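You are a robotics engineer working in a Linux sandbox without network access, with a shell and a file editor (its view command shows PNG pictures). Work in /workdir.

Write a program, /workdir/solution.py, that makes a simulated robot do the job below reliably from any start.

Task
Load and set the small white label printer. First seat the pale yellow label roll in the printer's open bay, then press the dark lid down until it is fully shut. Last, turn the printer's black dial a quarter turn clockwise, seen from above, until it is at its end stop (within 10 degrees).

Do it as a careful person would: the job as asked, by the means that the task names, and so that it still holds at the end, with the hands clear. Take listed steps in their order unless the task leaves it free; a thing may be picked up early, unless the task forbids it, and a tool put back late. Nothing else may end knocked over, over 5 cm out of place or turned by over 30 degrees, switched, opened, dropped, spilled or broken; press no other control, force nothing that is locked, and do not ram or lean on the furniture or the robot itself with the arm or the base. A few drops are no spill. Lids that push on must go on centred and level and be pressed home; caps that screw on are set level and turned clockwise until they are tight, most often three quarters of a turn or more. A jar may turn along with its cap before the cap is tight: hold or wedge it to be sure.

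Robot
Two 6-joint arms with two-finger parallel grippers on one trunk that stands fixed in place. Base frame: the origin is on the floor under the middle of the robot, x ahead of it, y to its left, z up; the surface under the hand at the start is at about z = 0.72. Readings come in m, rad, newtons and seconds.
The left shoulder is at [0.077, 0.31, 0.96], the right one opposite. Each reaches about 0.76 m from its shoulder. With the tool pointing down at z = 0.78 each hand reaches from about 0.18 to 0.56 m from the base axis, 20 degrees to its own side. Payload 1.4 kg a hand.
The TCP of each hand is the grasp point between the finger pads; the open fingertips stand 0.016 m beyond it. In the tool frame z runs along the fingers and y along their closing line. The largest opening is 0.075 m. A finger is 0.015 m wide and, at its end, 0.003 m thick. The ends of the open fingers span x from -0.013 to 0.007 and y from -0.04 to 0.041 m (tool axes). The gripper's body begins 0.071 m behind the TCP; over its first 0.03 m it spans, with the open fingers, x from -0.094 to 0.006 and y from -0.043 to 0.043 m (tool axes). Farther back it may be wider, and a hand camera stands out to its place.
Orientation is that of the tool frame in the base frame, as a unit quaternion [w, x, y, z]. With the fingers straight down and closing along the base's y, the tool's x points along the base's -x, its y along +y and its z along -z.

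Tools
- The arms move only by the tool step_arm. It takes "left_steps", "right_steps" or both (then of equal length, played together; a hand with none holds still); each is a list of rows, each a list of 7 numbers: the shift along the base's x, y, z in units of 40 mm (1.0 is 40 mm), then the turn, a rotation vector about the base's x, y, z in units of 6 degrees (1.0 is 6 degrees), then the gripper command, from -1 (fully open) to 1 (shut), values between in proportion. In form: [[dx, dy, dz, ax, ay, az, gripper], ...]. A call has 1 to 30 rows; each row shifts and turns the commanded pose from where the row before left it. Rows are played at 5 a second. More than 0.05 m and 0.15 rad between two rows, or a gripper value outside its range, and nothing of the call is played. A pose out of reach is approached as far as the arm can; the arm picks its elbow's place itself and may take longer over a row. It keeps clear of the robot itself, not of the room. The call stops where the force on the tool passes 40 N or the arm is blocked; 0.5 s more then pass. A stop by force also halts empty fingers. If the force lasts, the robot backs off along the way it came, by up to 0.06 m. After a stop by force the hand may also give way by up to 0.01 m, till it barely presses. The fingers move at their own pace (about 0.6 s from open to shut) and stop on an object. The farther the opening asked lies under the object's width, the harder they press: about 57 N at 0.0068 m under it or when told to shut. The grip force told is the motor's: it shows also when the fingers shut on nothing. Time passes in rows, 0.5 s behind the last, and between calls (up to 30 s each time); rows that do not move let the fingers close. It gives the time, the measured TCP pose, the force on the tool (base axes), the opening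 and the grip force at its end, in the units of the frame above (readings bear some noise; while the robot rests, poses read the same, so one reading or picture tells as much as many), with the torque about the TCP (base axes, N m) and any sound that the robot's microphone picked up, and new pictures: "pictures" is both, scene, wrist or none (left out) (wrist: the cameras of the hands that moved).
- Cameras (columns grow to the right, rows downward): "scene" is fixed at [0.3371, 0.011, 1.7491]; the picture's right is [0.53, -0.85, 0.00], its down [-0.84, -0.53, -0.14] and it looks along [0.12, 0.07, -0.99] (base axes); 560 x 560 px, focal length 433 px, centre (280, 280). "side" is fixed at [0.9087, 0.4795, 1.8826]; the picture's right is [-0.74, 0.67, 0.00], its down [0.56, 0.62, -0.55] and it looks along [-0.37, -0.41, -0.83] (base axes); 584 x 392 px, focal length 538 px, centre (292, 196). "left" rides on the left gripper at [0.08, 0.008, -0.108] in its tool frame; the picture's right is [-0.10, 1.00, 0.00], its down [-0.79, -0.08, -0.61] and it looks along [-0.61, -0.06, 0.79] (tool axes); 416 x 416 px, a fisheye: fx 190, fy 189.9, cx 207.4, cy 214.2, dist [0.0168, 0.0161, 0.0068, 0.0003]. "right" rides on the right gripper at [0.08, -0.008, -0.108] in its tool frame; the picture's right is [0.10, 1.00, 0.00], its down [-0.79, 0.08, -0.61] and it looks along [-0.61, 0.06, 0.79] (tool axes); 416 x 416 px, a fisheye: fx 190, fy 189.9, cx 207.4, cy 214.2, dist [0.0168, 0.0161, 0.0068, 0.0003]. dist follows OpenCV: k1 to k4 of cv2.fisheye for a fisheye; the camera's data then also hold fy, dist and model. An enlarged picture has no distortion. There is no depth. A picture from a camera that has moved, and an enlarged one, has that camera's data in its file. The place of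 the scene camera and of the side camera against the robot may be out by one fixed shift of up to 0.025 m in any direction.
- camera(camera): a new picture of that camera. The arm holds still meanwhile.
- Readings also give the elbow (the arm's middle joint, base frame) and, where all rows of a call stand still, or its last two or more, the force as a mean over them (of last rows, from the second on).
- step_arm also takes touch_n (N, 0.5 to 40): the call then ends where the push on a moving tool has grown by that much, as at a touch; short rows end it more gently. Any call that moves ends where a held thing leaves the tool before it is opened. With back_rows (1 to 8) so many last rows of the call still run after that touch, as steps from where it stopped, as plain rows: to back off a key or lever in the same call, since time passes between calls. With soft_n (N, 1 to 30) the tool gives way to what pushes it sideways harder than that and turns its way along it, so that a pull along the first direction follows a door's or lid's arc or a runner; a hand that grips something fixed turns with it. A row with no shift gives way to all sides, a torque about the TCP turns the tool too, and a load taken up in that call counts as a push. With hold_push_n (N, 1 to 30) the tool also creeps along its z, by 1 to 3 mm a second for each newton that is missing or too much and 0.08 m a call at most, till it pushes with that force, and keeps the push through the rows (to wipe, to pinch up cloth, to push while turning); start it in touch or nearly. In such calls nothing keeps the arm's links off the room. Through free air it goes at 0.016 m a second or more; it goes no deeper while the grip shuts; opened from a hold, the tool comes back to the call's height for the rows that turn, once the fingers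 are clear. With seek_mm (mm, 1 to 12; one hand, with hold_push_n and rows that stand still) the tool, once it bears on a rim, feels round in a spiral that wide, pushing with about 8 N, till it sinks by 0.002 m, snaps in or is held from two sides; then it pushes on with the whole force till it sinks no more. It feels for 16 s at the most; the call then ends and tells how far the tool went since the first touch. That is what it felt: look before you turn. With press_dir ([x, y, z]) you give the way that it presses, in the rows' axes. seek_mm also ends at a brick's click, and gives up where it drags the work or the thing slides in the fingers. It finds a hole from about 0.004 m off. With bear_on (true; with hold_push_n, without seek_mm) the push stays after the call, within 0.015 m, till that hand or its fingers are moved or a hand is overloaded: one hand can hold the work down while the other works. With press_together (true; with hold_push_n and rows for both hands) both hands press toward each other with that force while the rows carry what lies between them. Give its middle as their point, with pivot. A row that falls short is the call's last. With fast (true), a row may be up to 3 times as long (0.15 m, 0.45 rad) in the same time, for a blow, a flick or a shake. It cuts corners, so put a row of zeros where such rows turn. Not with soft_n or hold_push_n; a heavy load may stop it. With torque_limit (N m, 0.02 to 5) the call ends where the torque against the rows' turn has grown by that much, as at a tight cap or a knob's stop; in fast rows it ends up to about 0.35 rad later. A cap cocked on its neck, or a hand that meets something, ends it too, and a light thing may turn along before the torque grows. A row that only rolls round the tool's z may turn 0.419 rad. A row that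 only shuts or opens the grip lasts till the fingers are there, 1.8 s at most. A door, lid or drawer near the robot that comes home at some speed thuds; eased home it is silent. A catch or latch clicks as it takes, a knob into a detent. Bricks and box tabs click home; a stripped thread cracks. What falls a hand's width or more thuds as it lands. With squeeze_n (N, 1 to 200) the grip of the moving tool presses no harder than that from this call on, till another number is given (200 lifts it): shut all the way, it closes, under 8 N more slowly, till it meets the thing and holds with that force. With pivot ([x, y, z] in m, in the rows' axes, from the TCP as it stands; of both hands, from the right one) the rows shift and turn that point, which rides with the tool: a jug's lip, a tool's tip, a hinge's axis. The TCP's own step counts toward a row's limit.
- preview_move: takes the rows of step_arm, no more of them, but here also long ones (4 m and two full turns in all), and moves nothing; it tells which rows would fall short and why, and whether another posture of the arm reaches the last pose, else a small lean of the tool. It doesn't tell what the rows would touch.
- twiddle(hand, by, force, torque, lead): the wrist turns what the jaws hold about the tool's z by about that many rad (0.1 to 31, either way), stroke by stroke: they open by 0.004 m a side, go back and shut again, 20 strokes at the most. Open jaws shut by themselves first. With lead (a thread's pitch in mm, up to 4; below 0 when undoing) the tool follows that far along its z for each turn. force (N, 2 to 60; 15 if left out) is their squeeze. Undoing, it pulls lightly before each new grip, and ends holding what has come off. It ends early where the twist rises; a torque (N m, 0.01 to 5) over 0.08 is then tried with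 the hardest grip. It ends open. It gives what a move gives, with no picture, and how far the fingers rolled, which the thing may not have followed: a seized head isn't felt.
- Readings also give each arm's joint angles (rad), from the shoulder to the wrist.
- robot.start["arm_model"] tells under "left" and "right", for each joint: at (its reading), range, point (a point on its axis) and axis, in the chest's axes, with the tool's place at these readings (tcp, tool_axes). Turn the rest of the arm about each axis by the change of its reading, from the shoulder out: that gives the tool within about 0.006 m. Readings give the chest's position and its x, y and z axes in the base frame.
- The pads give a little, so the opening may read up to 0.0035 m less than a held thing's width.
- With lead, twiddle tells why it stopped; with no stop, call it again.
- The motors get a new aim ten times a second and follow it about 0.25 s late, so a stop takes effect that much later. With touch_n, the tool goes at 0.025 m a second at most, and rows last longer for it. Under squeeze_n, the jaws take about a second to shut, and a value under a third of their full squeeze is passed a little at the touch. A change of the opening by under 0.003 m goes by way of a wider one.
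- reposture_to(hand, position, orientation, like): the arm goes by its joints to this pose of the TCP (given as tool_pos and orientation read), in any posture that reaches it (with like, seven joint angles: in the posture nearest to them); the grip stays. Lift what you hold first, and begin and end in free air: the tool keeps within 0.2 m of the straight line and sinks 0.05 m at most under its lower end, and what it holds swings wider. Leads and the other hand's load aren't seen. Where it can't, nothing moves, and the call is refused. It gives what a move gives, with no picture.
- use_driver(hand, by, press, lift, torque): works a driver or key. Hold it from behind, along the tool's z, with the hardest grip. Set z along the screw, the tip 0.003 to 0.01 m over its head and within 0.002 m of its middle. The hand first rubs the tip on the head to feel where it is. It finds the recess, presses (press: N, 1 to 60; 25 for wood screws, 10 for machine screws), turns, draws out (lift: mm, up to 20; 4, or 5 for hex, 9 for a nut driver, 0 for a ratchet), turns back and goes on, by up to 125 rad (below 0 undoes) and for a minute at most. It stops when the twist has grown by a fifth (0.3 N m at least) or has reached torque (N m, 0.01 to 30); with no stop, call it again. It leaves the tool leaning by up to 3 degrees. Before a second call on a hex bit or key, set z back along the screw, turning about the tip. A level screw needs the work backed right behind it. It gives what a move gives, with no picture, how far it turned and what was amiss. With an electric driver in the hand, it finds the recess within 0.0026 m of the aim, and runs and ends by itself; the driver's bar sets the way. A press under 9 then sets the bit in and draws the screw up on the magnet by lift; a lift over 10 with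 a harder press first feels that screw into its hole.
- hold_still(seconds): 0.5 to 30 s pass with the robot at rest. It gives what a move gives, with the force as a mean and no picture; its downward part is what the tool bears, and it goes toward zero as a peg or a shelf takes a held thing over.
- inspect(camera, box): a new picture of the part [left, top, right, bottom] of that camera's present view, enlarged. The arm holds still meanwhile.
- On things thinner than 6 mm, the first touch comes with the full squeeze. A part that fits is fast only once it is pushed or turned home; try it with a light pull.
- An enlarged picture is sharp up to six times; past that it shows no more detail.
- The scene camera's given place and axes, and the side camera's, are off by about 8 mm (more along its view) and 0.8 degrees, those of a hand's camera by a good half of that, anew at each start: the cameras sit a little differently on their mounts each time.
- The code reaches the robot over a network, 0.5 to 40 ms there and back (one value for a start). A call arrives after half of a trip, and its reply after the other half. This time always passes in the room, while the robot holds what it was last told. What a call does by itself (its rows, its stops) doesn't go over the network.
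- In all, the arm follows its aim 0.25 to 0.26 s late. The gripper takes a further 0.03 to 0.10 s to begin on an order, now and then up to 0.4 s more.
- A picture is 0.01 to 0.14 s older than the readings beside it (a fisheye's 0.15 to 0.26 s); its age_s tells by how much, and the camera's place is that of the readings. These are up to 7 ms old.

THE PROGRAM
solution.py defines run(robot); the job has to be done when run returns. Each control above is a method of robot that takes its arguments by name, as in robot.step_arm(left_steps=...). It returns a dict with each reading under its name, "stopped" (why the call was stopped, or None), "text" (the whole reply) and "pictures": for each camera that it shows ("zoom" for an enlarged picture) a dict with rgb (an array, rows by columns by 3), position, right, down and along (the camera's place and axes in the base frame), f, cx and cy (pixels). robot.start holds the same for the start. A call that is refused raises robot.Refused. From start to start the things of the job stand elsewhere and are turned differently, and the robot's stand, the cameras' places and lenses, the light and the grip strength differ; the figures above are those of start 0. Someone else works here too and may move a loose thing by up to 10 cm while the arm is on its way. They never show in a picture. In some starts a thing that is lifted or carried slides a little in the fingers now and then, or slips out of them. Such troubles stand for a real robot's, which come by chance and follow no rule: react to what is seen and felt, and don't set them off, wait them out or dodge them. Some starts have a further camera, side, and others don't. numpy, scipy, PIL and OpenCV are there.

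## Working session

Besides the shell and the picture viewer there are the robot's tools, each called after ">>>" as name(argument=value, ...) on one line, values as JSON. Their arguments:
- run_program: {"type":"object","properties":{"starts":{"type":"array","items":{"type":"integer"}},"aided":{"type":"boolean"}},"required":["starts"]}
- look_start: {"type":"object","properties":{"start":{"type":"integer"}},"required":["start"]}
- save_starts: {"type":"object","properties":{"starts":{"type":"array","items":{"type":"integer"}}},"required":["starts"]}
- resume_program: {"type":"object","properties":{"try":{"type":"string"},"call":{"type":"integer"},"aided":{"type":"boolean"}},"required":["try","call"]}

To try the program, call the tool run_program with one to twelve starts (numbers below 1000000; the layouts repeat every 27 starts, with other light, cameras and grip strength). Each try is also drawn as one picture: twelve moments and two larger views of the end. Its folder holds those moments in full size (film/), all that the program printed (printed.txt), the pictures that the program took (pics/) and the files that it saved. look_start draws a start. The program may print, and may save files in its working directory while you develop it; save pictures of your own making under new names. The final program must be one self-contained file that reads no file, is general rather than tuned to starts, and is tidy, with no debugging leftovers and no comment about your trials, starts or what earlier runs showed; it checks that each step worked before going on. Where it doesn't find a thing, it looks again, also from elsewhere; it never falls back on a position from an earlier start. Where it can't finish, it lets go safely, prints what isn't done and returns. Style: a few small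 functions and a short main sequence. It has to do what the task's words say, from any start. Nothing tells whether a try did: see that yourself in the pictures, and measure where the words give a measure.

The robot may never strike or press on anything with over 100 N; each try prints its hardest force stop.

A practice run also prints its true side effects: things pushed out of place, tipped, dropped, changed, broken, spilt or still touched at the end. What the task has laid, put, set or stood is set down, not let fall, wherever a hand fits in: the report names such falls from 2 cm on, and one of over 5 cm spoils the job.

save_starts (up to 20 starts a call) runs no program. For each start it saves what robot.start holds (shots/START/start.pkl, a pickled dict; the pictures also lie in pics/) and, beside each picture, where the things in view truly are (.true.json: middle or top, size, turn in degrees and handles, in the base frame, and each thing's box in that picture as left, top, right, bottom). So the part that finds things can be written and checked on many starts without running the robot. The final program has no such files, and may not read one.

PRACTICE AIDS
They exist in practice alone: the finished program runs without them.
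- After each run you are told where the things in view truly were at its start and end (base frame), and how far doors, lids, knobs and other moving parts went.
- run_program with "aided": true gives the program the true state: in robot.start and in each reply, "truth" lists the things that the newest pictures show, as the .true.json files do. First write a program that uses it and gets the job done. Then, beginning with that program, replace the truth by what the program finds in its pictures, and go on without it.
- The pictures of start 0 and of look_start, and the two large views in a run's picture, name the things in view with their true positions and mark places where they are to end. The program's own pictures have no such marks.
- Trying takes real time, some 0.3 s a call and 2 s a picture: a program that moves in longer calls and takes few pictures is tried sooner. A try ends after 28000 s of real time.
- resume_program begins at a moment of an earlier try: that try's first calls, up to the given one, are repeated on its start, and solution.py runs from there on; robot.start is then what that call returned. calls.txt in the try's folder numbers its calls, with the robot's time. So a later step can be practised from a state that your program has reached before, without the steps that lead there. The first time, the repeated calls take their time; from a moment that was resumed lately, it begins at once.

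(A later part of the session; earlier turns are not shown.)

```bash
cd /workdir; cat core.py
```

```text
"""Seat the label roll in the printer's bay, shut the lid and turn the dial to its end stop."""
import itertools
from collections import namedtuple

import cv2
import numpy as np
from scipy.ndimage import map_coordinates
from scipy.spatial.transform import Rotation

COUNTER_Z = 0.72
WORK_CENTRE, WORK_HALF = (0.52, 0.0), (0.34, 0.5)

# Printer frame: origin under its middle, x to its right, y toward the hinge, z up.
DECK_Z, RIM_Z = 0.0495, 0.078
BAY, BAY_HALF = np.array([0.0, 0.0365, 0.012]), np.array([0.06, 0.045])
HINGE = np.array([0.0, 0.087, 0.082])
LID_LENGTH, LID_OPEN = 0.1015, 105.0
DIAL = np.array([-0.025, -0.0537, DECK_Z])
DISC_TOP, RIDGE_TOP, DIAL_STOP = 0.0065, 0.0208, 60.0
ROLL_RADIUS, ROLL_HEIGHT = 0.026, 0.045

# Tool frame: a finger's sections (z, x of its back edge, thickness) and its outline as the hand's camera sees it.
MAX_OPEN = 0.075
FINGERTIP = np.array([0.002, 0.0, 0.016])
FINGER = np.array([(0.016, -0.002, 0.003), (0.005, -0.013, 0.0055), (-0.0065, -0.026, 0.007), (-0.028, -0.05, 0.015),
                   (-0.045, -0.07, 0.023), (-0.052, -0.094, 0.025), (-0.07, -0.094, 0.027)])
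FINGER_OUTLINE = 0.001 * np.array([(5, 23.7, -48), (5, 14.5, -26.5), (5, 6.7, -6.5), (5, 5.5, 3), (5, 2.7, 17.2),
                                   (2, 0.4, 17.2), (-7, -1.2, 6), (-19, -0.4, -6.5), (-45, 2.2, -29)])

WHITE, BLACK, SLATE, BLUE = (215, 212, 203), (38, 37, 35), (58, 57, 66), (85, 145, 190)
YELLOW, CORE, WOOD, SHADE = (234, 225, 159), (55, 52, 42), (180, 150, 100), (150, 148, 140)
SIDE_LIGHT = np.array([0.62, 0.55, 0.44])


class Trouble(Exception):
    """A step did not go as it should."""


# ---------------------------------------------------------------- geometry

def frame(pos=(0, 0, 0), **turns):
    """A 4x4 pose from a position and turns in degrees about moving axes, in the order given."""
    pose = np.eye(4)
    if turns:
        pose[:3, :3] = Rotation.from_euler(''.join(turns).upper(), [list(turns.values())], degrees=True).as_matrix()[0]
    pose[:3, 3] = pos
    return pose


def tool_frame(pos, heading, tilt, lean=0):
    """The tool pointing down, its tip swung by tilt toward the heading and by lean to the left of that."""
    return frame(pos, z=heading, x=lean, y=180 - tilt)


def shifted(pose, shift):
    return frame(shift) @ pose


def raised(pose, height):
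    return shifted(pose, (0, 0, height))


def apply(pose, points):
    return np.asarray(points) @ pose[:3, :3].T + pose[:3, 3]


def nudge(pose, twist, centre):
    """The pose shifted by twist[:3] and turned by twist[3:] about its own point centre."""
    out = pose.copy()
    out[:3, :3] = Rotation.from_rotvec(twist[3:]).as_matrix() @ pose[:3, :3]
    out[:3, 3] = apply(pose, centre) + twist[:3] - out[:3, :3] @ centre
    return out


def between(start, end):
    """The shift and the rotation vector that lead from one pose to another."""
    return np.r_[end[:3, 3] - start[:3, 3], Rotation.from_matrix(end[:3, :3] @ start[:3, :3].T).as_rotvec()]


def unit(v):
    return v / (np.linalg.norm(v, axis=-1, keepdims=True) + 1e-12)


def bearing(v):
    return np.degrees(np.arctan2(v[1], v[0]))


def wrap(angle):
    return (angle + 180) % 360 - 180


def grid(centre, half, step):
    xs, ys = (np.arange(c - h, c + h + 1e-9, step) for c, h in zip(centre, np.broadcast_to(half, 2)))
    return np.array([(x, y, centre[2]) for x in xs for y in ys])


def tones(rgb):
    """Brightness, blueness and greenness; exposure and colour cast only offset them."""
    r, g, b = np.moveaxis(np.log(np.asarray(rgb, np.float32) + 12), -1, 0)
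    return np.stack([(r + g + b) / 3, 2 * (b - g), 5 * (g - r)], -1)


def along_lines(lines, step):
    """Points about a step apart on straight lines given by their ends, and the lines' directions there."""
    span = lines[:, 1] - lines[:, 0]
    counts = np.maximum(1, np.rint(np.linalg.norm(span, axis=1) / step)).astype(int)
    which = np.repeat(np.arange(len(lines)), counts)
    part = np.concatenate([(np.arange(n) + 0.5) / n for n in counts])
    return lines[which, 0] + part[:, None] * span[which], unit(span)[which]


class Prism:
    """A convex outline between two heights, placed by a pose; share weighs it in comparisons of colour."""

    def __init__(self, outline, heights, colour, pose=None, share=1.0):
        pose = frame() if pose is None else pose
        self.colour, self.share = np.array(colour, float), share
        self.foot, self.top = (apply(pose, [(*p, z) for p in outline]) for z in heights)
        up = pose[:3, 2]
        self.normals = np.vstack([unit(np.cross(np.roll(self.foot, -1, 0) - self.foot, up)), up, -up])
        self.offsets = np.sum(self.normals * np.vstack([self.foot, self.top[0], self.foot[0]]), 1)

    def distance(self, points):
        beyond = self.normals @ points.T - self.offsets[:, None]
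        side, end = beyond[:-2].max(0), beyond[-2:].max(0)
        return np.where((side > 0) & (end > 0), np.hypot(side, end), np.maximum(side, end))

    def hides(self, points, eye):
        """Which points lie behind this solid, seen from the eye."""
        rate = self.normals @ (eye - points).T + 1e-12
        cross = (self.offsets[:, None] - 3e-4 - self.normals @ points.T) / rate
        return np.where(rate < 0, cross, 0).max(0) < np.where(rate > 0, cross, 1).min(0)

    def edges(self, eye):
        """The ends of the edges that can show from the eye; a round side shows only its silhouette."""
        facing = (self.normals @ eye > self.offsets)[:-2]
        upright = (facing != np.roll(facing, 1)) | (len(facing) == 4)
        rings = [np.stack([ring, np.roll(ring, -1, 0)], 1) for ring in (self.foot, self.top)]
        return np.vstack(rings + [np.stack([self.foot, self.top], 1)[upright]])

    def surface(self, density, rng):
        """Points spread over the faces, with their normals and their colours in light from above."""
        foot, top = self.foot, self.top
        foot_on, top_on = np.roll(foot, -1, 0), np.roll(top, -1, 0)
        triangles = np.vstack([np.stack(np.broadcast_arrays(*corners), 1) for corners in (
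            (foot, foot_on, top), (top_on, top, foot_on), (top, top_on, top.mean(0)), (foot_on, foot, foot.mean(0)))])
        normals = np.cross(triangles[:, 1] - triangles[:, 0], triangles[:, 2] - triangles[:, 0])
        area, count = np.cumsum(np.linalg.norm(normals, axis=1)), int(density * self.share) + 1
        pick = np.searchsorted(area, (np.arange(count) + 0.5) / count * area[-1])
        points = np.einsum('ij,ijk->ik', rng.dirichlet(np.ones(3), count), triangles[pick])
        normals = unit(normals[pick])
        return points, normals, self.colour * (SIDE_LIGHT + (1 - SIDE_LIGHT) * np.clip(normals[:, 2:], 0, 1))


def box(x, y, z, colour, pose=None, share=1.0):
    return Prism([(x[0], y[0]), (x[1], y[0]), (x[1], y[1]), (x[0], y[1])], z, colour, pose, share)


def cylinder(radius, z, colour, pose=None, share=1.0):
    angle = np.linspace(0, 2 * np.pi, 32, endpoint=False)
    return Prism(radius * np.c_[np.cos(angle), np.sin(angle)], z, colour, pose, share)


# ---------------------------------------------------------------- models of the things

class Model:
    """A thing's solids and the patch of ground around it."""

    def __init__(self, solids, ground=None, step=0.003):
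        self.solids, self.ground, self.step, self.samples = solids, ground, step, {}
        self.centre = np.mean([np.vstack([s.foot, s.top]).mean(0) for s in solids], 0)

    def clearance(self, points):
        return min(s.distance(points).min() for s in self.solids)

    def visible(self, points, eye):
        return ~np.any([s.hides(points, eye) for s in self.solids], 0)

    def patches(self, eye, density):
        """Visible surface points and the tones expected there."""
        if density not in self.samples:
            rng = np.random.default_rng(0)
            parts = [s.surface(density, rng) for s in [*self.solids, self.ground] if s]
            self.samples[density] = [np.vstack(column) for column in zip(*parts)]
        points, normals, colours = self.samples[density]
        keep = np.flatnonzero(np.sum(unit(eye - points) * normals, 1) > 0.15)
        keep = keep[self.visible(points[keep], eye)]
        return points[keep], tones(colours[keep])

    def contours(self, eye):
        """Visible points on the edges, and the edges' directions."""
        points, tangents = along_lines(np.vstack([s.edges(eye) for s in self.solids]), self.step)
        keep = self.visible(points, eye)
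        return points[keep], tangents[keep]


class Fingers:
    """The dark outline of the two open fingers against whatever lies behind them."""
    centre = np.zeros(3)

    def __init__(self, opening):
        line = FINGER_OUTLINE + (0, opening / 2, 0)
        lines = [np.stack([one[:-1], one[1:]], 1) for one in (line, line[::-1] * (1, -1, 1))]
        self.points, self.tangents = along_lines(np.vstack(lines), 0.002)

    def contours(self, eye):
        return self.points, self.tangents

    def patches(self, eye, density):
        out = unit(np.cross(self.tangents, eye - self.points))
        points = np.vstack([self.points + gap * out for gap in (-0.0012, 0.0012, 0.003)])
        return points, tones(np.repeat([BLACK, (150, 145, 135), (150, 145, 135)], len(out), 0))


def lid_frame(angle):
    return frame(HINGE, x=-angle)


def printer_model(lid):
    wide, deep, high = (-0.065, 0.065), (-0.0085, 0.0815), (0, RIM_Z)
    return Model([box(wide, (-0.0865, -0.0135), (0, DECK_Z), WHITE, share=5),
                  box(wide, (-0.0135, -0.0085), high, WHITE), box(wide, (0.0815, 0.0865), high, WHITE),
                  box((-0.065, -0.06), deep, high, WHITE), box((0.06, 0.065), deep, high, WHITE),
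                  box((-0.06, 0.06), deep, (0, BAY[2]), WHITE, share=2),
                  box((0.0238, 0.0532), (-0.066, -0.0468), (DECK_Z, 0.0603), BLUE, share=1.2),
                  cylinder(0.0145, (0, DISC_TOP), BLACK, frame(DIAL), 1.2),
                  box((-0.016, 0.016), (-0.099, -0.09), (0.0025, 0.016), SLATE, lid_frame(lid), 0.1),
                  box(wide, (-LID_LENGTH, 0), (-0.0025, 0.0025), SLATE, lid_frame(lid), 3)],
                 box((-0.095, 0.095), (-0.12, 0.07), (-0.001, 0), WOOD, share=5))


def dial_model():
    """The dial on its deck, its white mark pointing along y."""
    return Model([cylinder(0.0145, (0, DISC_TOP), BLACK, share=4),
                  box((-0.0032, 0.0032), (-0.0132, 0.0132), (DISC_TOP, RIDGE_TOP), (55, 54, 52), share=6),
                  box((-0.0012, 0.0012), (0.0035, 0.0126), (RIDGE_TOP, RIDGE_TOP + 1e-4), WHITE, share=0.8)],
                 cylinder(0.024, (-0.001, 0), (170, 168, 160), share=10), step=0.001)


def middle_height(lying):
    return ROLL_RADIUS if lying else ROLL_HEIGHT / 2


def roll_model(ground=WOOD, lying=False):
    """The roll about its middle, standing or lying along its x, on a ground of that colour or in the air."""
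    half, pose = ROLL_HEIGHT / 2, frame(y=90 * lying)
    ends = [cylinder(0.0076, z, CORE, pose, 0.5) for z in ((half, half + 4e-4), (-half - 4e-4, -half))]
    below = middle_height(lying)
    return Model([cylinder(ROLL_RADIUS, (-half, half), YELLOW, pose, 7), *ends],
                 ground and cylinder(0.052, (-below - 0.001, -below), ground, share=5), step=0.002)


def hand_parts(opening):
    """Points on the two fingers, the gripper's body and its camera, in the tool frame."""
    heights = np.arange(0.016, -0.071, -0.004)
    back, thick = (np.interp(-heights, -FINGER[:, 0], FINGER[:, k]) for k in (1, 2))
    finger = np.array([(x, opening / 2 + y, z) for z, b, t in zip(heights, back, thick)
                       for x in np.linspace(b, 0.007, 4) for y in (0, t)])
    body = np.array(list(itertools.product(np.linspace(-0.094, 0.006, 5), np.linspace(-0.055, 0.055, 5), (-0.068, -0.1))))
    cube = apply(frame((0.092, 0, -0.124), y=-37.5), list(itertools.product((-0.012, 0.012), (-0.02, 0, 0.02), (-0.012, 0.012))))
    stalk = np.linspace((0, 0, -0.119), (0.08, 0, -0.119), 9)
    return [finger, finger * (1, -1, 1), body, np.vstack([cube, stalk])]


# ---------------------------------------------------------------- fitting models to pictures

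def camera_pose(picture):
    pose = frame(picture['position'])
    pose[:3, :3] = Rotation.from_matrix(np.column_stack([picture[k] for k in ('right', 'down', 'along')])).as_matrix()
    return pose


class View:
    """A picture, the pose of its camera and a mask of the part that shows the room."""

    def __init__(self, picture, pose):
        self.camera, self.pose = picture, pose
        self.rgb = np.asarray(picture['rgb'], np.float32)
        self.tones = tones(cv2.GaussianBlur(self.rgb, (0, 0), 0.8))
        self.open = np.zeros(self.rgb.shape[:2], np.uint8)
        self.open[3:-3, 3:-3] = 1
        if 'dist' in picture:
            rows, cols = np.indices(self.open.shape)
            self.open[np.hypot(cols - picture['cx'], rows - picture['cy']) > 1.14 * picture['f']] = 0

    def project(self, points):
        """Pixel indices (column, row) of points in the base frame."""
        cam = self.camera
        x, y, z = self.pose[:3, :3].T @ (points.reshape(-1, 3) - self.pose[:3, 3]).T
        if 'dist' in cam:
            off = np.sqrt(x * x + y * y) + 1e-12
            theta = np.arctan2(off, z)
            scale = theta * np.polyval([*cam['dist'][::-1], 1], theta ** 2) / off
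        else:
            scale = 1 / np.maximum(z, 1e-3)
        pixels = x * scale * cam['f'] + cam['cx'], y * scale * cam.get('fy', cam['f']) + cam['cy']
        return np.stack(pixels, -1).reshape(*points.shape[:-1], 2) - 0.5

    def index(self, pixels):
        height, width = self.open.shape
        cols, rows = (np.clip(pixels[..., k] + 0.5, 0, n - 1).astype(np.int32) for k, n in enumerate((width, height)))
        return rows * width + cols

    def shows(self, points):
        return self.open.take(self.index(self.project(points))) > 0

    def cover(self, points):
        """Leave out of every comparison what lies behind the convex body around these points."""
        hull = cv2.convexHull(np.clip(self.project(points), -3000, 3000).astype(np.int32))
        cv2.fillConvexPoly(self.open, hull, 0)
        cv2.polylines(self.open, [hull], True, 0, 5)

    def sample(self, pixels):
        at = [pixels[..., 1], pixels[..., 0]]
        return np.stack([map_coordinates(self.rgb[..., k], at, order=1, mode='nearest') for k in range(3)], -1)

    def eye_in(self, pose):
        return apply(np.linalg.inv(pose), self.pose[:3, 3])

    def box_around(self, point, radius):
        """The box of pixels around a ball, for an enlarged picture."""
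        pixels = self.project(point + radius * np.vstack([self.pose[:3, :2].T, -self.pose[:3, :2].T]))
        corners = np.clip([pixels.min(0), pixels.max(0) + 1], 0, self.open.shape[::-1])
        return [int(v) for v in corners.ravel()]


def likeness(view, points, expected):
    """Agreement (up to 1) of seen and expected tones, for each of several placings of the points."""
    index = view.index(view.project(points))
    shown = view.open.take(index).astype(np.float32)
    seen = view.tones.reshape(-1, 3).take(index, 0) * shown[..., None]
    count = shown.sum(1) + 1e-6
    seen_sum, expected_sum = np.ones(len(expected), np.float32) @ seen, shown @ expected
    seen = seen.reshape(len(seen), -1)
    both = seen @ expected.ravel() - (seen_sum * expected_sum).sum(1) / count
    power = np.einsum('ij,ij->i', seen, seen) + shown @ (expected ** 2).sum(1)
    power -= (seen_sum ** 2 + expected_sum ** 2).sum(1) / count
    return np.minimum(1, count / (0.5 * len(expected) + 1)) * 2 * both / (power + 0.01 * count)


def likeness_at(view, model, pose):
    points, expected = model.patches(view.eye_in(pose), 120)
    return likeness(view, apply(pose, points)[None], expected)[0]


def scan(view, model, spots, headings, count):
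    """The best few poses among the spots and headings, no two at the same place."""
    spots = spots[view.shows(spots)]
    cells = np.floor(spots[:, :2] / 0.2) @ (1, 1000)
    found = []
    for cell, heading in itertools.product(np.unique(cells), headings):
        group = spots[cells == cell]
        pose = frame(group.mean(0), z=heading)
        points, expected = model.patches(view.eye_in(pose), 16)
        scores = likeness(view, points @ pose[:3, :3].T + group[:, None], expected)
        found += [(scores[i], group[i], heading) for i in np.argsort(-scores)[:10]]
    poses = []
    for _, spot, heading in sorted(found, key=lambda f: -f[0]):
        if len(poses) < count and all(np.linalg.norm(spot - p[:3, 3]) > 0.03 for p in poses):
            poses.append(frame(spot, z=heading))
    return poses


def search(view, model, pose, spread):
    """The pose near the given one whose colours agree best with the picture, by a cross-entropy search."""
    rng = np.random.default_rng(0)
    mean, cov = np.zeros(6), np.diag(np.square(spread) + 1e-12)
    for step in range(10):
        if step % 4 == 0:
            points, expected = model.patches(view.eye_in(nudge(pose, mean, model.centre)), 50)
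            points = (points - model.centre) @ pose[:3, :3].T
        twists = rng.multivariate_normal(mean, cov, 1200 if step == 0 else 300)
        turned = points @ Rotation.from_rotvec(twists[:, 3:]).as_matrix().transpose(0, 2, 1)
        scores = likeness(view, turned + (apply(pose, model.centre) + twists[:, :3])[:, None], expected)
        scores -= 0.002 * np.sum((twists / (np.asarray(spread) + 1e-5)) ** 2, 1)
        best = twists[np.argsort(-scores)[:25]]
        mean, cov = best.mean(0), 0.3 * cov + 0.9 * np.cov(best.T)
    return nudge(pose, mean, model.centre)


def edge_offsets(view, points, tangents, reach):
    """For each contour point: its pixel, its normal, the way to the picture's edge and the trust in that (0 to 1)."""
    pixels = view.project(points)
    along = unit(view.project(points + 1e-4 * tangents) - pixels)
    normals = along[:, ::-1] * (1, -1)
    steps = np.arange(-reach - 1, reach + 1.01, 0.5)
    line = pixels[:, None] + steps[:, None] * normals[:, None]
    profile = np.sqrt(5 + np.mean([view.sample(line + k * along[:, None]) for k in (-1.5, 0, 1.5)], 0))
    slope = np.linalg.norm(profile[:, 2:] - profile[:, :-2], axis=2)
    before, here, after, steps = slope[:, :-2], slope[:, 1:-1], slope[:, 2:], steps[2:-2]
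    peaks = here * ((here >= before) & (here > after))
    at = np.arange(len(points)), np.argmax(peaks * np.exp(-0.5 * (steps / (0.6 * reach)) ** 2), 1)
    fraction = (after[at] - before[at]) / (np.abs(2 * here[at] - before[at] - after[at]) + 1e-6)
    trust = np.where(view.open.take(view.index(line)).all(1), np.minimum(peaks[at] / 1.2, 1), np.nan)
    return pixels, normals, steps[at[1]] + 0.25 * np.clip(fraction, -1, 1), trust


def align(view, model, pose, guess, spread):
    """The pose that puts the model's edges on the picture's, and the share of its edges that then match."""
    stiffness = (np.asarray(spread) + 1e-6) ** -2
    for reach in (8, 6, 5, 4, 3, 3, 2, 2):
        points, tangents = model.contours(view.eye_in(pose))
        pixels, normals, offset, trust = edge_offsets(view, apply(pose, points), tangents @ pose[:3, :3].T, reach)
        moved = [view.project(apply(nudge(pose, 1e-5 * e, model.centre), points)) for e in np.eye(6)]
        slope = np.stack([np.sum((m - pixels) * normals, 1) / 1e-5 for m in moved], 1)
        strayed = between(guess @ frame(model.centre), pose @ frame(model.centre))
        step = np.zeros(6)
        for _ in range(8):
            weight = 0.3 * np.nan_to_num(trust) / (1 + ((offset - slope @ step) / (0.35 * reach)) ** 2) ** 2
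            step = np.linalg.solve((slope.T * weight) @ slope + np.diag(stiffness),
                                   (slope.T * weight) @ offset - stiffness * strayed)
        pose = nudge(pose, step, model.centre)
    matched = (np.abs(offset - slope @ step) < 1.2) & (trust > 0.2)
    return pose, matched.sum() / max(np.isfinite(trust).sum(), 0.3 * len(points), 1)


def fit(view, model, guess, spread):
    """The model's pose near the guess, and how well its edges and colours match the picture (up to 1)."""
    fits = [align(view, model, start, guess, spread) for start in (guess, search(view, model, guess, spread))]
    return max(((pose, edges * likeness_at(view, model, pose)) for pose, edges in fits), key=lambda f: f[1])


def find(view, model, spots, headings, spread, count=4):
    """The best fit of the model among the spots and headings."""
    fits = [fit(view, model, pose, spread) for pose in scan(view, model, spots, headings, count)]
    return max(fits, key=lambda f: f[1], default=(frame(), 0.0))
```

```bash
cd /workdir; cat hand.py; cat build.sh
```

```text
# ---------------------------------------------------------------- the arms

WRIST, WRIST_LINK, SHOULDER_OUT, ARM_SPAN = (-0.044, 0, -0.166), 0.074, 0.02, 0.516
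ROW_UNITS = np.repeat([0.04, np.radians(6)], 3)
MOST_LAG = np.array([0.02, 0.02, 0.045, 0.09, 0.09, 0.09])
PARK, CARRY_HEIGHT, HELD_WIDTH, LET_GO = np.array([0.25, 0.33, 1.02]), 0.13, 0.038, 0.062


class Hand:
    """One arm, its readings corrected by what its camera has seen."""

    def __init__(self, robot, side):
        self.robot, self.side, self.reading = robot, side, robot.start
        self.base = np.add(robot.start['chest position'], (*robot.start['arm_model'][side]['point'][0][:2], 0))
        self.offset, self.skew, self.lag = np.zeros(3), frame(), np.zeros(6)
        self.aim, self.opening, self.taken_at = self.read_pose(), MAX_OPEN, None
        picture = robot.start['pictures'][side]
        fingers, _ = fit(View(picture, camera_pose(picture)), Fingers(self.width), self.aim, [0.004] * 6)
        self.mount = np.linalg.inv(fingers) @ camera_pose(picture)

    def read(self, name):
        return np.asarray(self.reading[f'{self.side}_{name}'])

    def read_pose(self):
        pose = frame(self.read('tool_pos'))
        pose[:3, :3] = Rotation.from_quat(np.roll(self.read('orientation'), -1)).as_matrix()
        return pose

    @property
    def width(self):
        return float(self.read('gripper_width'))

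    @property
    def pose(self):
        return shifted(self.read_pose(), self.offset) @ self.skew

    def correct(self, true):
        """Take this as the tool's true pose."""
        read = self.read_pose()
        self.offset = (true - read)[:3, 3]
        self.skew[:3, :3] = read[:3, :3].T @ true[:3, :3]

    def as_read(self, pose):
        return shifted(pose, -self.offset) @ self.skew.T

    def view(self):
        """A new picture, less the part that the fingers hide."""
        view = View(self.robot.camera(camera=self.side)['pictures'][self.side], self.pose @ self.mount)
        for finger in hand_parts(self.width)[:2]:
            view.cover(apply(self.pose, finger))
        return view

    def radial(self, point):
        return bearing(point - self.base)

    def slack(self, pose):
        """How much farther the arm could stretch with its tool at this pose."""
        pose = self.as_read(pose)
        wrist = apply(pose, WRIST) - self.base
        out = unit(wrist * (1, 1, 0))
        link = -unit(out * (out @ pose[:3, 2]) + (0, 0, pose[2, 2]))
        return ARM_SPAN - np.linalg.norm(wrist + WRIST_LINK * link - SHOULDER_OUT * out)

    def first_in_reach(self, poses, spare):
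        """The first of the poses that leaves the arm so much to spare, or else the nearest."""
        return max(poses, key=lambda pose: min(self.slack(pose), spare))

    def reaching(self, pose, spare=0.03):
        """The pose, tilted as much more as the arm needs to get there."""
        return self.first_in_reach([pose @ frame(y=-more) for more in range(30)], spare)

    def drive(self, aims, pace=0.03, rest=2):
        """Lead the commanded pose through the aims in straight lines."""
        rows, grip = [], 1 - 2 * self.opening / MAX_OPEN
        for aim in aims:
            step = between(self.aim, aim)
            count = int(max(np.linalg.norm(step[:3]) / pace, np.linalg.norm(step[3:]) / 0.1)) + 1
            rows += [[*(step / count / ROW_UNITS).tolist(), grip]] * count
            self.aim = aim
        rows += [[0] * 6 + [grip]] * rest
        for first in range(0, len(rows), 30):
            self.reading = self.robot.step_arm(**{f'{self.side}_steps': rows[first:first + 30]})
            short = self.reading['stopped'] or 'out of reach' in self.reading['text']
            if short:
                self.aim, self.lag = self.read_pose(), np.zeros(6)
            if self.taken_at is not None and self.width < HELD_WIDTH:
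                self.taken_at = None
                raise Trouble('the roll slipped out of the fingers')
            if short:
                raise Trouble(self.reading['stopped'] or f'the {self.side} arm cannot reach that far')

    def travel(self, *goals, pace=0.03):
        self.lag = np.zeros(6)
        self.drive([self.as_read(goal) for goal in goals], pace)

    def step(self, goal, pace=0.03):
        """A short move that allows for the lag found so far."""
        self.drive([nudge(self.as_read(goal), self.lag, np.zeros(3))], pace)

    def settle(self, goal, within=0.003, tries=5):
        """Go to the pose, leading the soft joints by as much as they lag."""
        for _ in range(tries):
            self.step(goal)
            missing = between(self.pose, goal)
            error = np.abs(missing * (1, 1, 1, 0.1, 0.1, 0.1)).max()
            if error < within:
                return
            self.lag = np.clip(self.lag + 0.8 * missing, -MOST_LAG, MOST_LAG)
        if error > 0.015:
            raise Trouble(f'something is in the way of the {self.side} hand')

    def swing_up(self, height):
        """Rise by the shoulder alone, so that the friction of the other joints cannot bend the path."""
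        arm = apply(self.aim, WRIST) - self.base
        turn = np.cross(arm, (0, 0, 1)) * height / np.sum(arm[:2] ** 2)
        shoulder = apply(np.linalg.inv(self.aim), self.base)
        self.drive([nudge(self.aim, np.r_[0, 0, 0, turn], shoulder)], pace=0.015)

    def grip(self, opening):
        self.opening, self.taken_at = opening, None
        self.drive([], rest=6)

    def take(self):
        self.grip(0)
        if self.width < HELD_WIDTH:
            self.grip(MAX_OPEN)
            raise Trouble('the fingers missed the roll')
        self.taken_at = self.pose

    def carry(self, goal):
        """Lift what is held over the printer's rim and bring it to the pose."""
        if self.pose[2, 3] < self.taken_at[2, 3] + CARRY_HEIGHT / 2:
            self.swing_up(0.05)
        lifted = raised(self.pose, self.taken_at[2, 3] + CARRY_HEIGHT - self.pose[2, 3])
        self.travel(self.reaching(lifted, 0.02), self.reaching(goal, 0.02))

    def set_down(self, goal):
        """Lower what is held until it rests at the pose, and let go of it."""
        self.settle(self.reaching(raised(goal, 0.08), 0.015), 0.005)
        self.settle(raised(goal, 0.04), 0.004)
        self.settle(raised(goal, 0.012))
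        self.settle(raised(goal, -0.002), 0.004, tries=2)
        self.grip(LET_GO)

    def put_back(self):
        if self.taken_at is not None:
            self.carry(raised(self.taken_at, CARRY_HEIGHT))
            self.set_down(self.taken_at)

    def park(self):
        """Rise clear of the things and draw back out of the cameras' way."""
        home = tool_frame(PARK * (1, np.sign(self.base[1]), 1), 0, 0)
        if self.pose[2, 3] < COUNTER_Z + 0.15:
            self.swing_up(0.08)
        if np.linalg.norm(between(self.pose, home)) > 0.06:
            self.travel(home)
cat core.py hand.py task.py > full.py; cat full.py devtail.py > solution.py; python -c "import full"
```

```bash
cd /workdir; cat task.py; cat devtail.py
```

```text
# ---------------------------------------------------------------- looking the job over

Overview = namedtuple('Overview', 'wide close printer')
Roll = namedtuple('Roll', 'pose lying')


def overhead_views(robot, hands):
    """Views of the counter, each with the name of its camera if that is fixed; the hands' come last."""
    for hand in hands:
        hand.park()
    for name in ('scene', 'side'):
        if name in robot.start['pictures']:
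            picture = robot.camera(camera=name)['pictures'][name]
            yield View(picture, camera_pose(picture)), name
    for hand, heading in itertools.product(hands, (40, 0)):
        heading *= -np.sign(hand.base[1])
        hand.travel(tool_frame(apply(frame(hand.base, z=heading), (0.42, 0, 0)), heading, 0))
        view = hand.view()
        hand.park()
        yield view, None


def best_fit(fits, sure, least, name):
    """The first of the (result, quality) pairs that is sure, or else the best one if it will do."""
    best, quality = None, least
    for result, its_quality in fits:
        if its_quality > quality:
            best, quality = result, its_quality
        if quality > sure:
            break
    if best is None:
        raise Trouble(f'the {name} cannot be made out')
    return best


def overview(robot, wide, camera):
    """The printer in a view of the counter, made sure of in an enlarged picture."""
    def search_for(lid):
        spots = grid((*WORK_CENTRE, COUNTER_Z), WORK_HALF, 0.016)
        pose, quality = find(wide, printer_model(lid), spots, range(0, 360, 20), [0.01] * 5 + [0.15], 3)
        return (pose, lid), quality

    printer, lid = best_fit(map(search_for, (LID_OPEN, 0)), 0.5, 0.33, 'printer')
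    close = wide
    if camera:
        picture = robot.inspect(camera=camera, box=wide.box_around(apply(printer, (0, 0, 0.05)), 0.15))['pictures']['zoom']
        close = View(picture, camera_pose(picture))
    for _ in range(2):
        printer, _ = fit(close, printer_model(lid), printer, [0.005] * 3 + [0.02] * 3)
    return Overview(wide, close, printer)


def survey(robot, hands, read):
    """The printer's pose on the counter and what read tells of it, from the first view that shows both."""
    trouble = None
    for view, camera in overhead_views(robot, hands):
        try:
            seen = overview(robot, view, camera)
            return frame((*seen.printer[:2, 3], COUNTER_Z), z=bearing(seen.printer[:, 0])), read(seen)
        except (Trouble, robot.Refused) as unclear:
            trouble = unclear
    raise Trouble(trouble)


def find_roll(view, spots, lying, ground=WOOD):
    """The best fit of the roll with its middle near one of the spots."""
    spread = [0.008] * 3 + [0.02, 0.02, 0.2 * lying]
    return find(view, roll_model(ground, lying), spots, range(0, 180, 30 if lying else 180), spread, 3)


def read_roll(seen):
    """How the roll stands or lies, in the printer's frame: in the bay, on the counter or on the deck."""
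    level = frame(seen.printer[:3, 3], z=bearing(seen.printer[:, 0]))
    places = [(seen.close, grid(BAY, BAY_HALF - 0.022, 0.003), SHADE), (seen.wide, grid((0, 0, 0), 0.45, 0.007), WOOD),
              (seen.close, grid((0, -0.06, DECK_Z), (0.065, 0.026), 0.003), SHADE)]

    def search_for(lying, place):
        view, spots, ground = place
        spots = spots + (0, 0, middle_height(lying))
        pose, quality = find_roll(view, apply(level, spots), lying, ground)
        pose = np.linalg.inv(level) @ pose
        return Roll(frame((*pose[:2, 3], spots[0, 2]), z=bearing(pose[:, 0])), lying), quality

    return best_fit(itertools.starmap(search_for, itertools.product((False, True), places)), 0.5, 0.36, 'roll')


def read_lid(seen):
    """Whether the lid is shut: then its whole place is evenly dark, with nothing of the rim or the roll showing."""
    lid, deck = (apply(seen.printer, spots) for spots in (grid((0, BAY[1], HINGE[2] + 0.0025), (0.062, 0.047), 0.002),
                                                          grid((0, -0.05, DECK_Z), (0.06, 0.032), 0.004)))
    if seen.close.shows(np.vstack([lid, deck])).mean() < 0.98:
        raise Trouble('the lid is not in full view')
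    lid, deck = (seen.close.sample(seen.close.project(points)).mean(1) for points in (lid, deck))
    dark, light = np.percentile(lid, (10, 96))
    return light < 0.8 * np.percentile(deck, 70) and light < 1.9 * dark


def read_dial(seen):
    """The dial's angle, clockwise from the printer's y."""
    heading = bearing(seen.printer[:, 0])
    pose, quality = find(seen.close, dial_model(), grid(apply(seen.printer, DIAL), 0.003, 0.001),
                         heading - np.arange(-65, 70, 5), [0.002] * 3 + [0, 0, 0.08], 1)
    if quality < 0.25:
        raise Trouble('the dial cannot be made out')
    return wrap(heading - bearing(pose[:, 0]))


def sight_printer(hand, view, printer, lid, reach=0.0):
    """Correct the hand's height and turn by a view of the printer; returns the printer as this hand finds it."""
    seen, quality = find(view, printer_model(lid), grid(printer[:3, 3], reach, 0.008), [bearing(printer[:, 0])],
                         [0.015] * 3 + [0.05] * 3, 2)
    if quality < 0.3:
        raise Trouble('the printer is not where it was')
    true = printer @ np.linalg.inv(seen) @ hand.pose
    error = between(true, hand.read_pose())
    if abs(error[2]) > 0.035 or np.linalg.norm(error[3:]) > 0.2:
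        raise Trouble('the printer does not stand as it did')
    slide = error[:3] * (1, 1, 0)
    hand.correct(shifted(true, slide))
    return shifted(printer, slide)


def sight_roll(hand, roll, reach, least=0.3):
    pose, quality = find_roll(hand.view(), grid(roll.pose[:3, 3], reach, 0.005), roll.lying)
    if quality < least:
        raise Trouble('the roll is not where it was')
    return Roll(frame(pose[:3, 3], z=bearing(pose[:, 0])), roll.lying)


# ---------------------------------------------------------------- the three steps

def on_roll(middle, heading, tilt):
    """The tool at a roll, the fingers' front edges passing a little above its middle."""
    return tool_frame(middle + (0, 0, 0.006 + 0.007 / np.sin(np.radians(tilt))), heading, tilt)


def plan_loading(hand, printer, roll):
    """The grasp, and the tool's pose and the roll's middle in the bay, with the most room at one common tilt."""
    obstacles = Model([*printer_model(LID_OPEN).solids, cylinder(0.0136, (0, RIDGE_TOP), BLACK, frame(DIAL))])

    def room(pose, opening):
        points = apply(np.linalg.inv(printer) @ pose, np.vstack(hand_parts(opening)))
        points = np.vstack([points, points + (0, 0, 0.04)])
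        return min(obstacles.clearance(points), points[:, 2].min(), hand.slack(pose) / 2, 0.012)

    middle = roll.pose[:3, 3]
    turns = (0, 15, -15, 30, -30, 45, -45)
    if roll.lying:
        across = wrap(2 * (bearing(roll.pose[:, 1]) - hand.radial(middle))) / 2
        turns = (across, across + 15, across - 15)
    plans = []
    for tilt in range(26, 57, 2):
        grasps = [on_roll(middle, hand.radial(middle) + turn, tilt) for turn in turns]
        grasp = max(grasps, key=lambda pose: room(pose, MAX_OPEN))
        spots = [BAY + (0, back, middle_height(roll.lying)) for back in (0, 0.003, 0.006, 0.009)]
        seats = [(on_roll(spot, 90 + turn, tilt), spot) for spot in spots for turn in (0, 5, -5)]
        seat, spot = max(seats, key=lambda s: room(printer @ s[0], LET_GO))
        plans.append((min(room(grasp, MAX_OPEN), room(printer @ seat, LET_GO)), grasp, seat, spot))
    most, *plan = max(plans, key=lambda p: p[0])
    if most < -0.003:
        raise Trouble('the hand cannot get at the roll')
    return plan


def approach_roll(hand, printer, roll):
    """Come down to just above the roll, starting over whenever it is seen to have been moved."""
    height = 0.12
    for _ in range(8):
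        grasp, _, _ = plan_loading(hand, printer, roll)
        hand.travel(hand.reaching(raised(grasp, height)))
        before, roll = roll, sight_roll(hand, roll, 0.12)
        moved = np.linalg.norm(between(before.pose, roll.pose)[:3]) > 0.02
        if height < 0.1 and not moved:
            return roll
        height = 0.12 if moved else 0.05
    raise Trouble('the roll does not stay put')


def pick_roll(hand, roll, grasp):
    """Take the roll; returns its pose in the tool's frame."""
    hand.settle(grasp, 0.002)
    seen = sight_roll(hand, roll, 0.01, least=0.15)
    if np.linalg.norm(between(roll.pose, seen.pose)[:3]) > 0.008:
        raise Trouble('the roll is not between the fingers')
    hand.take()
    return np.linalg.inv(hand.pose) @ seen.pose


def load_roll(hand, printer, roll):
    hand.opening = MAX_OPEN
    hand.travel(hand.reaching(printer @ tool_frame(BAY + (0, -0.1, 0.16), 90, 30), 0.05))
    printer = sight_printer(hand, hand.view(), printer, LID_OPEN, 0.048)
    roll = approach_roll(hand, printer, Roll(printer @ roll.pose, roll.lying))
    grasp, seat, spot = plan_loading(hand, printer, roll)
    held = pick_roll(hand, roll, grasp)
    hand.carry(printer @ shifted(seat, (0, -0.025, 0.11)))
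    view, model = hand.view(), roll_model(None, roll.lying)
    guess = hand.pose @ held
    starts = [align(view, model, raised(guess, -sunk), guess, [0.005] * 3 + [0.06] * 3) for sunk in (0, 0.005, 0.01)]
    seen, _ = max(starts, key=lambda f: f[1])
    held = np.linalg.inv(hand.pose) @ seen
    view.cover(apply(seen, np.vstack([model.solids[0].foot, model.solids[0].top])))
    printer = sight_printer(hand, view, printer, LID_OPEN)
    hand.set_down(printer @ shifted(seat, spot - apply(seat, held[:3, 3])))


def roll_is_seated(roll):
    return np.all(np.abs(roll.pose[:3, 3] - BAY) < (*BAY_HALF, 0.03))


def with_tip_at(point, pose):
    return shifted(pose, point - apply(pose, FINGERTIP))


def shut_lid(hand, printer, _):
    """Swing the lid over from behind with the shut fingertips, then press it home."""
    heading = bearing(printer[:, 1]) + 75

    def over_lid(angle, gap):
        tip = apply(printer @ lid_frame(angle), (0.04, -0.08, 0.0025 + gap))
        return with_tip_at(tip, hand.reaching(with_tip_at(tip, tool_frame(tip, heading, 25))))

    hand.opening = 0
    hand.travel(hand.reaching(tool_frame(apply(printer, (0.1, 0.06, 0.22)), heading, 25), 0.05))
    printer = sight_printer(hand, hand.view(), printer, LID_OPEN, 0.048)
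    hand.travel(hand.reaching(raised(over_lid(LID_OPEN, 0.03), 0.07)))
    hand.settle(over_lid(LID_OPEN, 0.03), 0.004)
    hand.travel(*[over_lid(angle, 0.002) for angle in np.arange(LID_OPEN, 10, -15)], pace=0.01)
    hand.settle(over_lid(0, 0.01), 0.004)
    hand.step(over_lid(0, -0.012), pace=0.006)


def turn_dial(hand, printer, dial):
    """Straddle the dial's ridge, close lightly on it and turn until the soft wrist bears against the stop."""
    def on_dial(angle, height=0.0):
        tip = apply(printer, DIAL + (0, 0, DISC_TOP + 0.007 + height))
        leans = sorted(range(-30, 31), key=abs)
        poses = [with_tip_at(tip, tool_frame(tip, bearing(printer[:, 1]) - angle, tilt, lean)) for lean in leans]
        return hand.first_in_reach(poses, 0.025)

    hand.opening = 0.024
    hand.travel(hand.reaching(printer @ tool_frame(DIAL + (0, 0, 0.1), 120, 25), 0.04))
    printer = sight_printer(hand, hand.view(), printer, 0, 0.048)
    above = apply(printer, DIAL + (0, 0, 0.05))
    tilt = max(range(20, 46), key=lambda t: min(hand.slack(tool_frame(above, hand.radial(above), t)), 0.035))
    hand.settle(on_dial(dial, 0.03), 0.004)
    printer = sight_printer(hand, hand.view(), printer, 0)
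    hand.settle(on_dial(dial), 0.002)
    path = [on_dial(angle) for angle in np.linspace(dial, DIAL_STOP + 8, 9)[1:]]
    try:
        hand.grip(0.0072 + 0.01 * abs(path[-1][2, 1]))
        for pose in path:
            hand.step(pose)
    finally:
        hand.grip(0.024)


# ---------------------------------------------------------------- the job

def carry_out(robot, hands, hand, read, is_done, act, tries=5):
    """Look, and act on what is seen, until a look shows that the step is done."""
    printer, state = survey(robot, hands, read)
    while not is_done(state):
        if tries == 0:
            raise Trouble('it did not come off in several tries')
        tries -= 1
        try:
            act(hand, printer, state)
        except Trouble as trouble:
            print(f'Looking again: {trouble}')
            hand.put_back()
        printer, state = survey(robot, hands, read)


def run(robot):
    hands = left, right = Hand(robot, 'left'), Hand(robot, 'right')
    steps = {'seating the roll': (left, read_roll, roll_is_seated, load_roll),
             'shutting the lid': (right, read_lid, bool, shut_lid),
             'turning the dial': (left, read_dial, lambda dial: dial > DIAL_STOP - 5, turn_dial)}
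    for done, step in enumerate(steps.values()):
        try:
            carry_out(robot, hands, *step)
        except (Trouble, robot.Refused) as trouble:
            print(f'Not done: {", ".join(list(steps)[done:])} ({trouble})')
            return
    print('Done: the roll is seated, the lid is shut and the dial is at its stop.')


# ---- development logging
import pickle as _pickle, time as _time
_print, _out = print, open('log.txt', 'w')


def print(*a):
    _print(*a, file=_out, flush=True)
    if str(a[0]).startswith(('Not done', 'Looking')):
        _print(*a)


_log = []


def _overlay(view, model, pose, scale=2):
    im = view.rgb.copy()
    im[view.open == 0] *= 0.7
    im = cv2.resize(im.astype(np.uint8), None, fx=scale, fy=scale, interpolation=cv2.INTER_CUBIC)
    p, _ = model.contours(view.eye_in(pose))
    for u, v in (view.project(apply(pose, p)) + .5) * scale - .5:
        if abs(u) < 5000 and abs(v) < 5000:
            cv2.circle(im, (int(round(u * 8)), int(round(v * 8))), 7, (255, 0, 255), -1, cv2.LINE_AA, 3)
    return im


def _kind(model):
    n = len(model.solids)
    return 'printer' if n > 5 else 'dial' if model.step == 0.001 else 'roll'


_find = find


def find(view, model, spots, headings, spread, count=4):
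    t = _time.process_time()
    pose, q = _find(view, model, spots, headings, spread, count)
    print('  find#%d' % len(_log), _kind(model), 'q %.2f' % q, np.round(pose[:3, 3], 4), 'yaw %.1f' % bearing(pose[:, 0]), 'nh', len(headings), 'f %d' % view.camera['f'], 'cpu %.1f' % (_time.process_time() - t))
    _log.append((view, model, pose, q))
    return pose, q


def _brief(r):
    return [(t['name'][-5:], t['now']) if 'now' in t else (t['name'][-5:], t.get('centre'), t.get('yaw'), t.get('tilt')) for t in r.get('truth', [])
            if t['name'] in ('label roll', 'price label printer', 'label roll lid', 'price dial')]


_overview = overview


def overview(robot, wide, camera):
    o = _overview(robot, wide, camera)
    lid, deck = (apply(o.printer, spots) for spots in (grid((0, BAY[1], HINGE[2] + 0.0025), (0.062, 0.047), 0.002), grid((0, -0.05, DECK_Z), (0.06, 0.032), 0.004)))
    lid, deck = (o.close.sample(o.close.project(points)).mean(1) for points in (lid, deck))
    dark, light = np.percentile(lid, (10, 96))
    print('  overview#%d' % len(_log), camera, np.round(o.printer[:3, 3], 4), 'yaw %.1f' % bearing(o.printer[:, 0]), 'LID %.2f %.2f' % (light / np.percentile(deck, 70), light / dark))
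    _log.append((o.close, printer_model(0 if light < 0.8 * np.percentile(deck, 70) else 105), o.printer, 0))
    return o


_survey = survey


def survey(robot, hands, read):
    p, s = _survey(robot, hands, read)
    print('SURVEY', read.__name__, (np.round(s.pose[:3, 3], 4), round(bearing(s.pose[:, 0])), s.lying) if isinstance(s, Roll) else round(float(s), 1))
    return p, s


_sight = sight_printer


def sight_printer(hand, *a):
    p = _sight(hand, *a)
    print('  sighted', np.round(p[:3, 3], 4), 'dz %.4f' % hand.offset[2], 'skew', np.round(np.degrees(Rotation.from_matrix(hand.skew[:3, :3]).as_rotvec()), 1))
    return p


_plan = plan_loading


def plan_loading(hand, printer, roll):
    g, s, spot = _plan(hand, printer, roll)
    print('  plan tilt %.0f heading %.0f radial %.0f slack %.3f %.3f' % (np.degrees(np.arccos(-g[2, 2])), bearing(g[:, 2]), hand.radial(g[:3, 3]), hand.slack(g), hand.slack(printer @ s)), spot, 'turn %.0f' % (bearing(s[:, 2]) - 90))
    return g, s, spot


_align = align


def align(view, model, pose, guess, spread):
    p, e = _align(view, model, pose, guess, spread)
    if getattr(model, 'ground', 1) is None:
        print('  held#%d share %.2f' % (len(_log), e), np.round(between(guess, p) * (1000, 1000, 1000, 57, 57, 57), 1))
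        _log.append((view, model, p, e))
    return p, e


_drive = Hand.drive


def _move(self, *a, **kw):
    try:
        _drive(self, *a, **kw)
    finally:
        e = between(self.aim, self.read_pose()) + self.lag
        print('   mv', self.side[0], 't', self.reading['time'], np.round(self.pose[:3, 3], 4), 'err', np.round(e[:3] * 1000, 1), np.round(np.degrees(e[3:]), 1),
              'lag', np.round(self.lag * (1000, 1000, 1000, 57, 57, 57)).astype(int), 'F', self.read('force'), 'M', self.read('torque'), 'w', self.read('gripper_width'), self.read('grasp_force'), 'slack %.3f' % self.slack(self.pose), self.reading['stopped'] or '',
              [l for l in self.reading['text'].split('\n') if not l.startswith(('left_', 'right_', 'chest', 'time', 'left joints', 'right joints', 'stopped', 'truth'))] or '')


Hand.drive = _move
_run = run


class _Spy:
    def __init__(self, robot):
        self._r = robot

    def __getattr__(self, name):
        return getattr(self._r, name)

    def camera(self, **kw):
        r = self._r.camera(**kw)
        if r.get('truth'):
            print('   TRUE', kw['camera'], _brief(r))
        return r


def run(robot):
    try:
        _run(_Spy(robot))
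    finally:
        for k, (view, model, pose, quality) in enumerate(_log):
            im = _overlay(view, model, pose)
            cv2.putText(im, '%d q%.2f' % (k, quality), (10, 40), 0, 1.2, (0, 255, 0), 2)
            cv2.imwrite('fit%02d.jpg' % k, im[..., ::-1])
        _pickle.dump([dict(camera=v.camera, cam=v.pose, open=np.packbits(v.open), kind=_kind(m), pose=p, q=q) for v, m, p, q in _log], open('fits.pkl', 'wb'))
```

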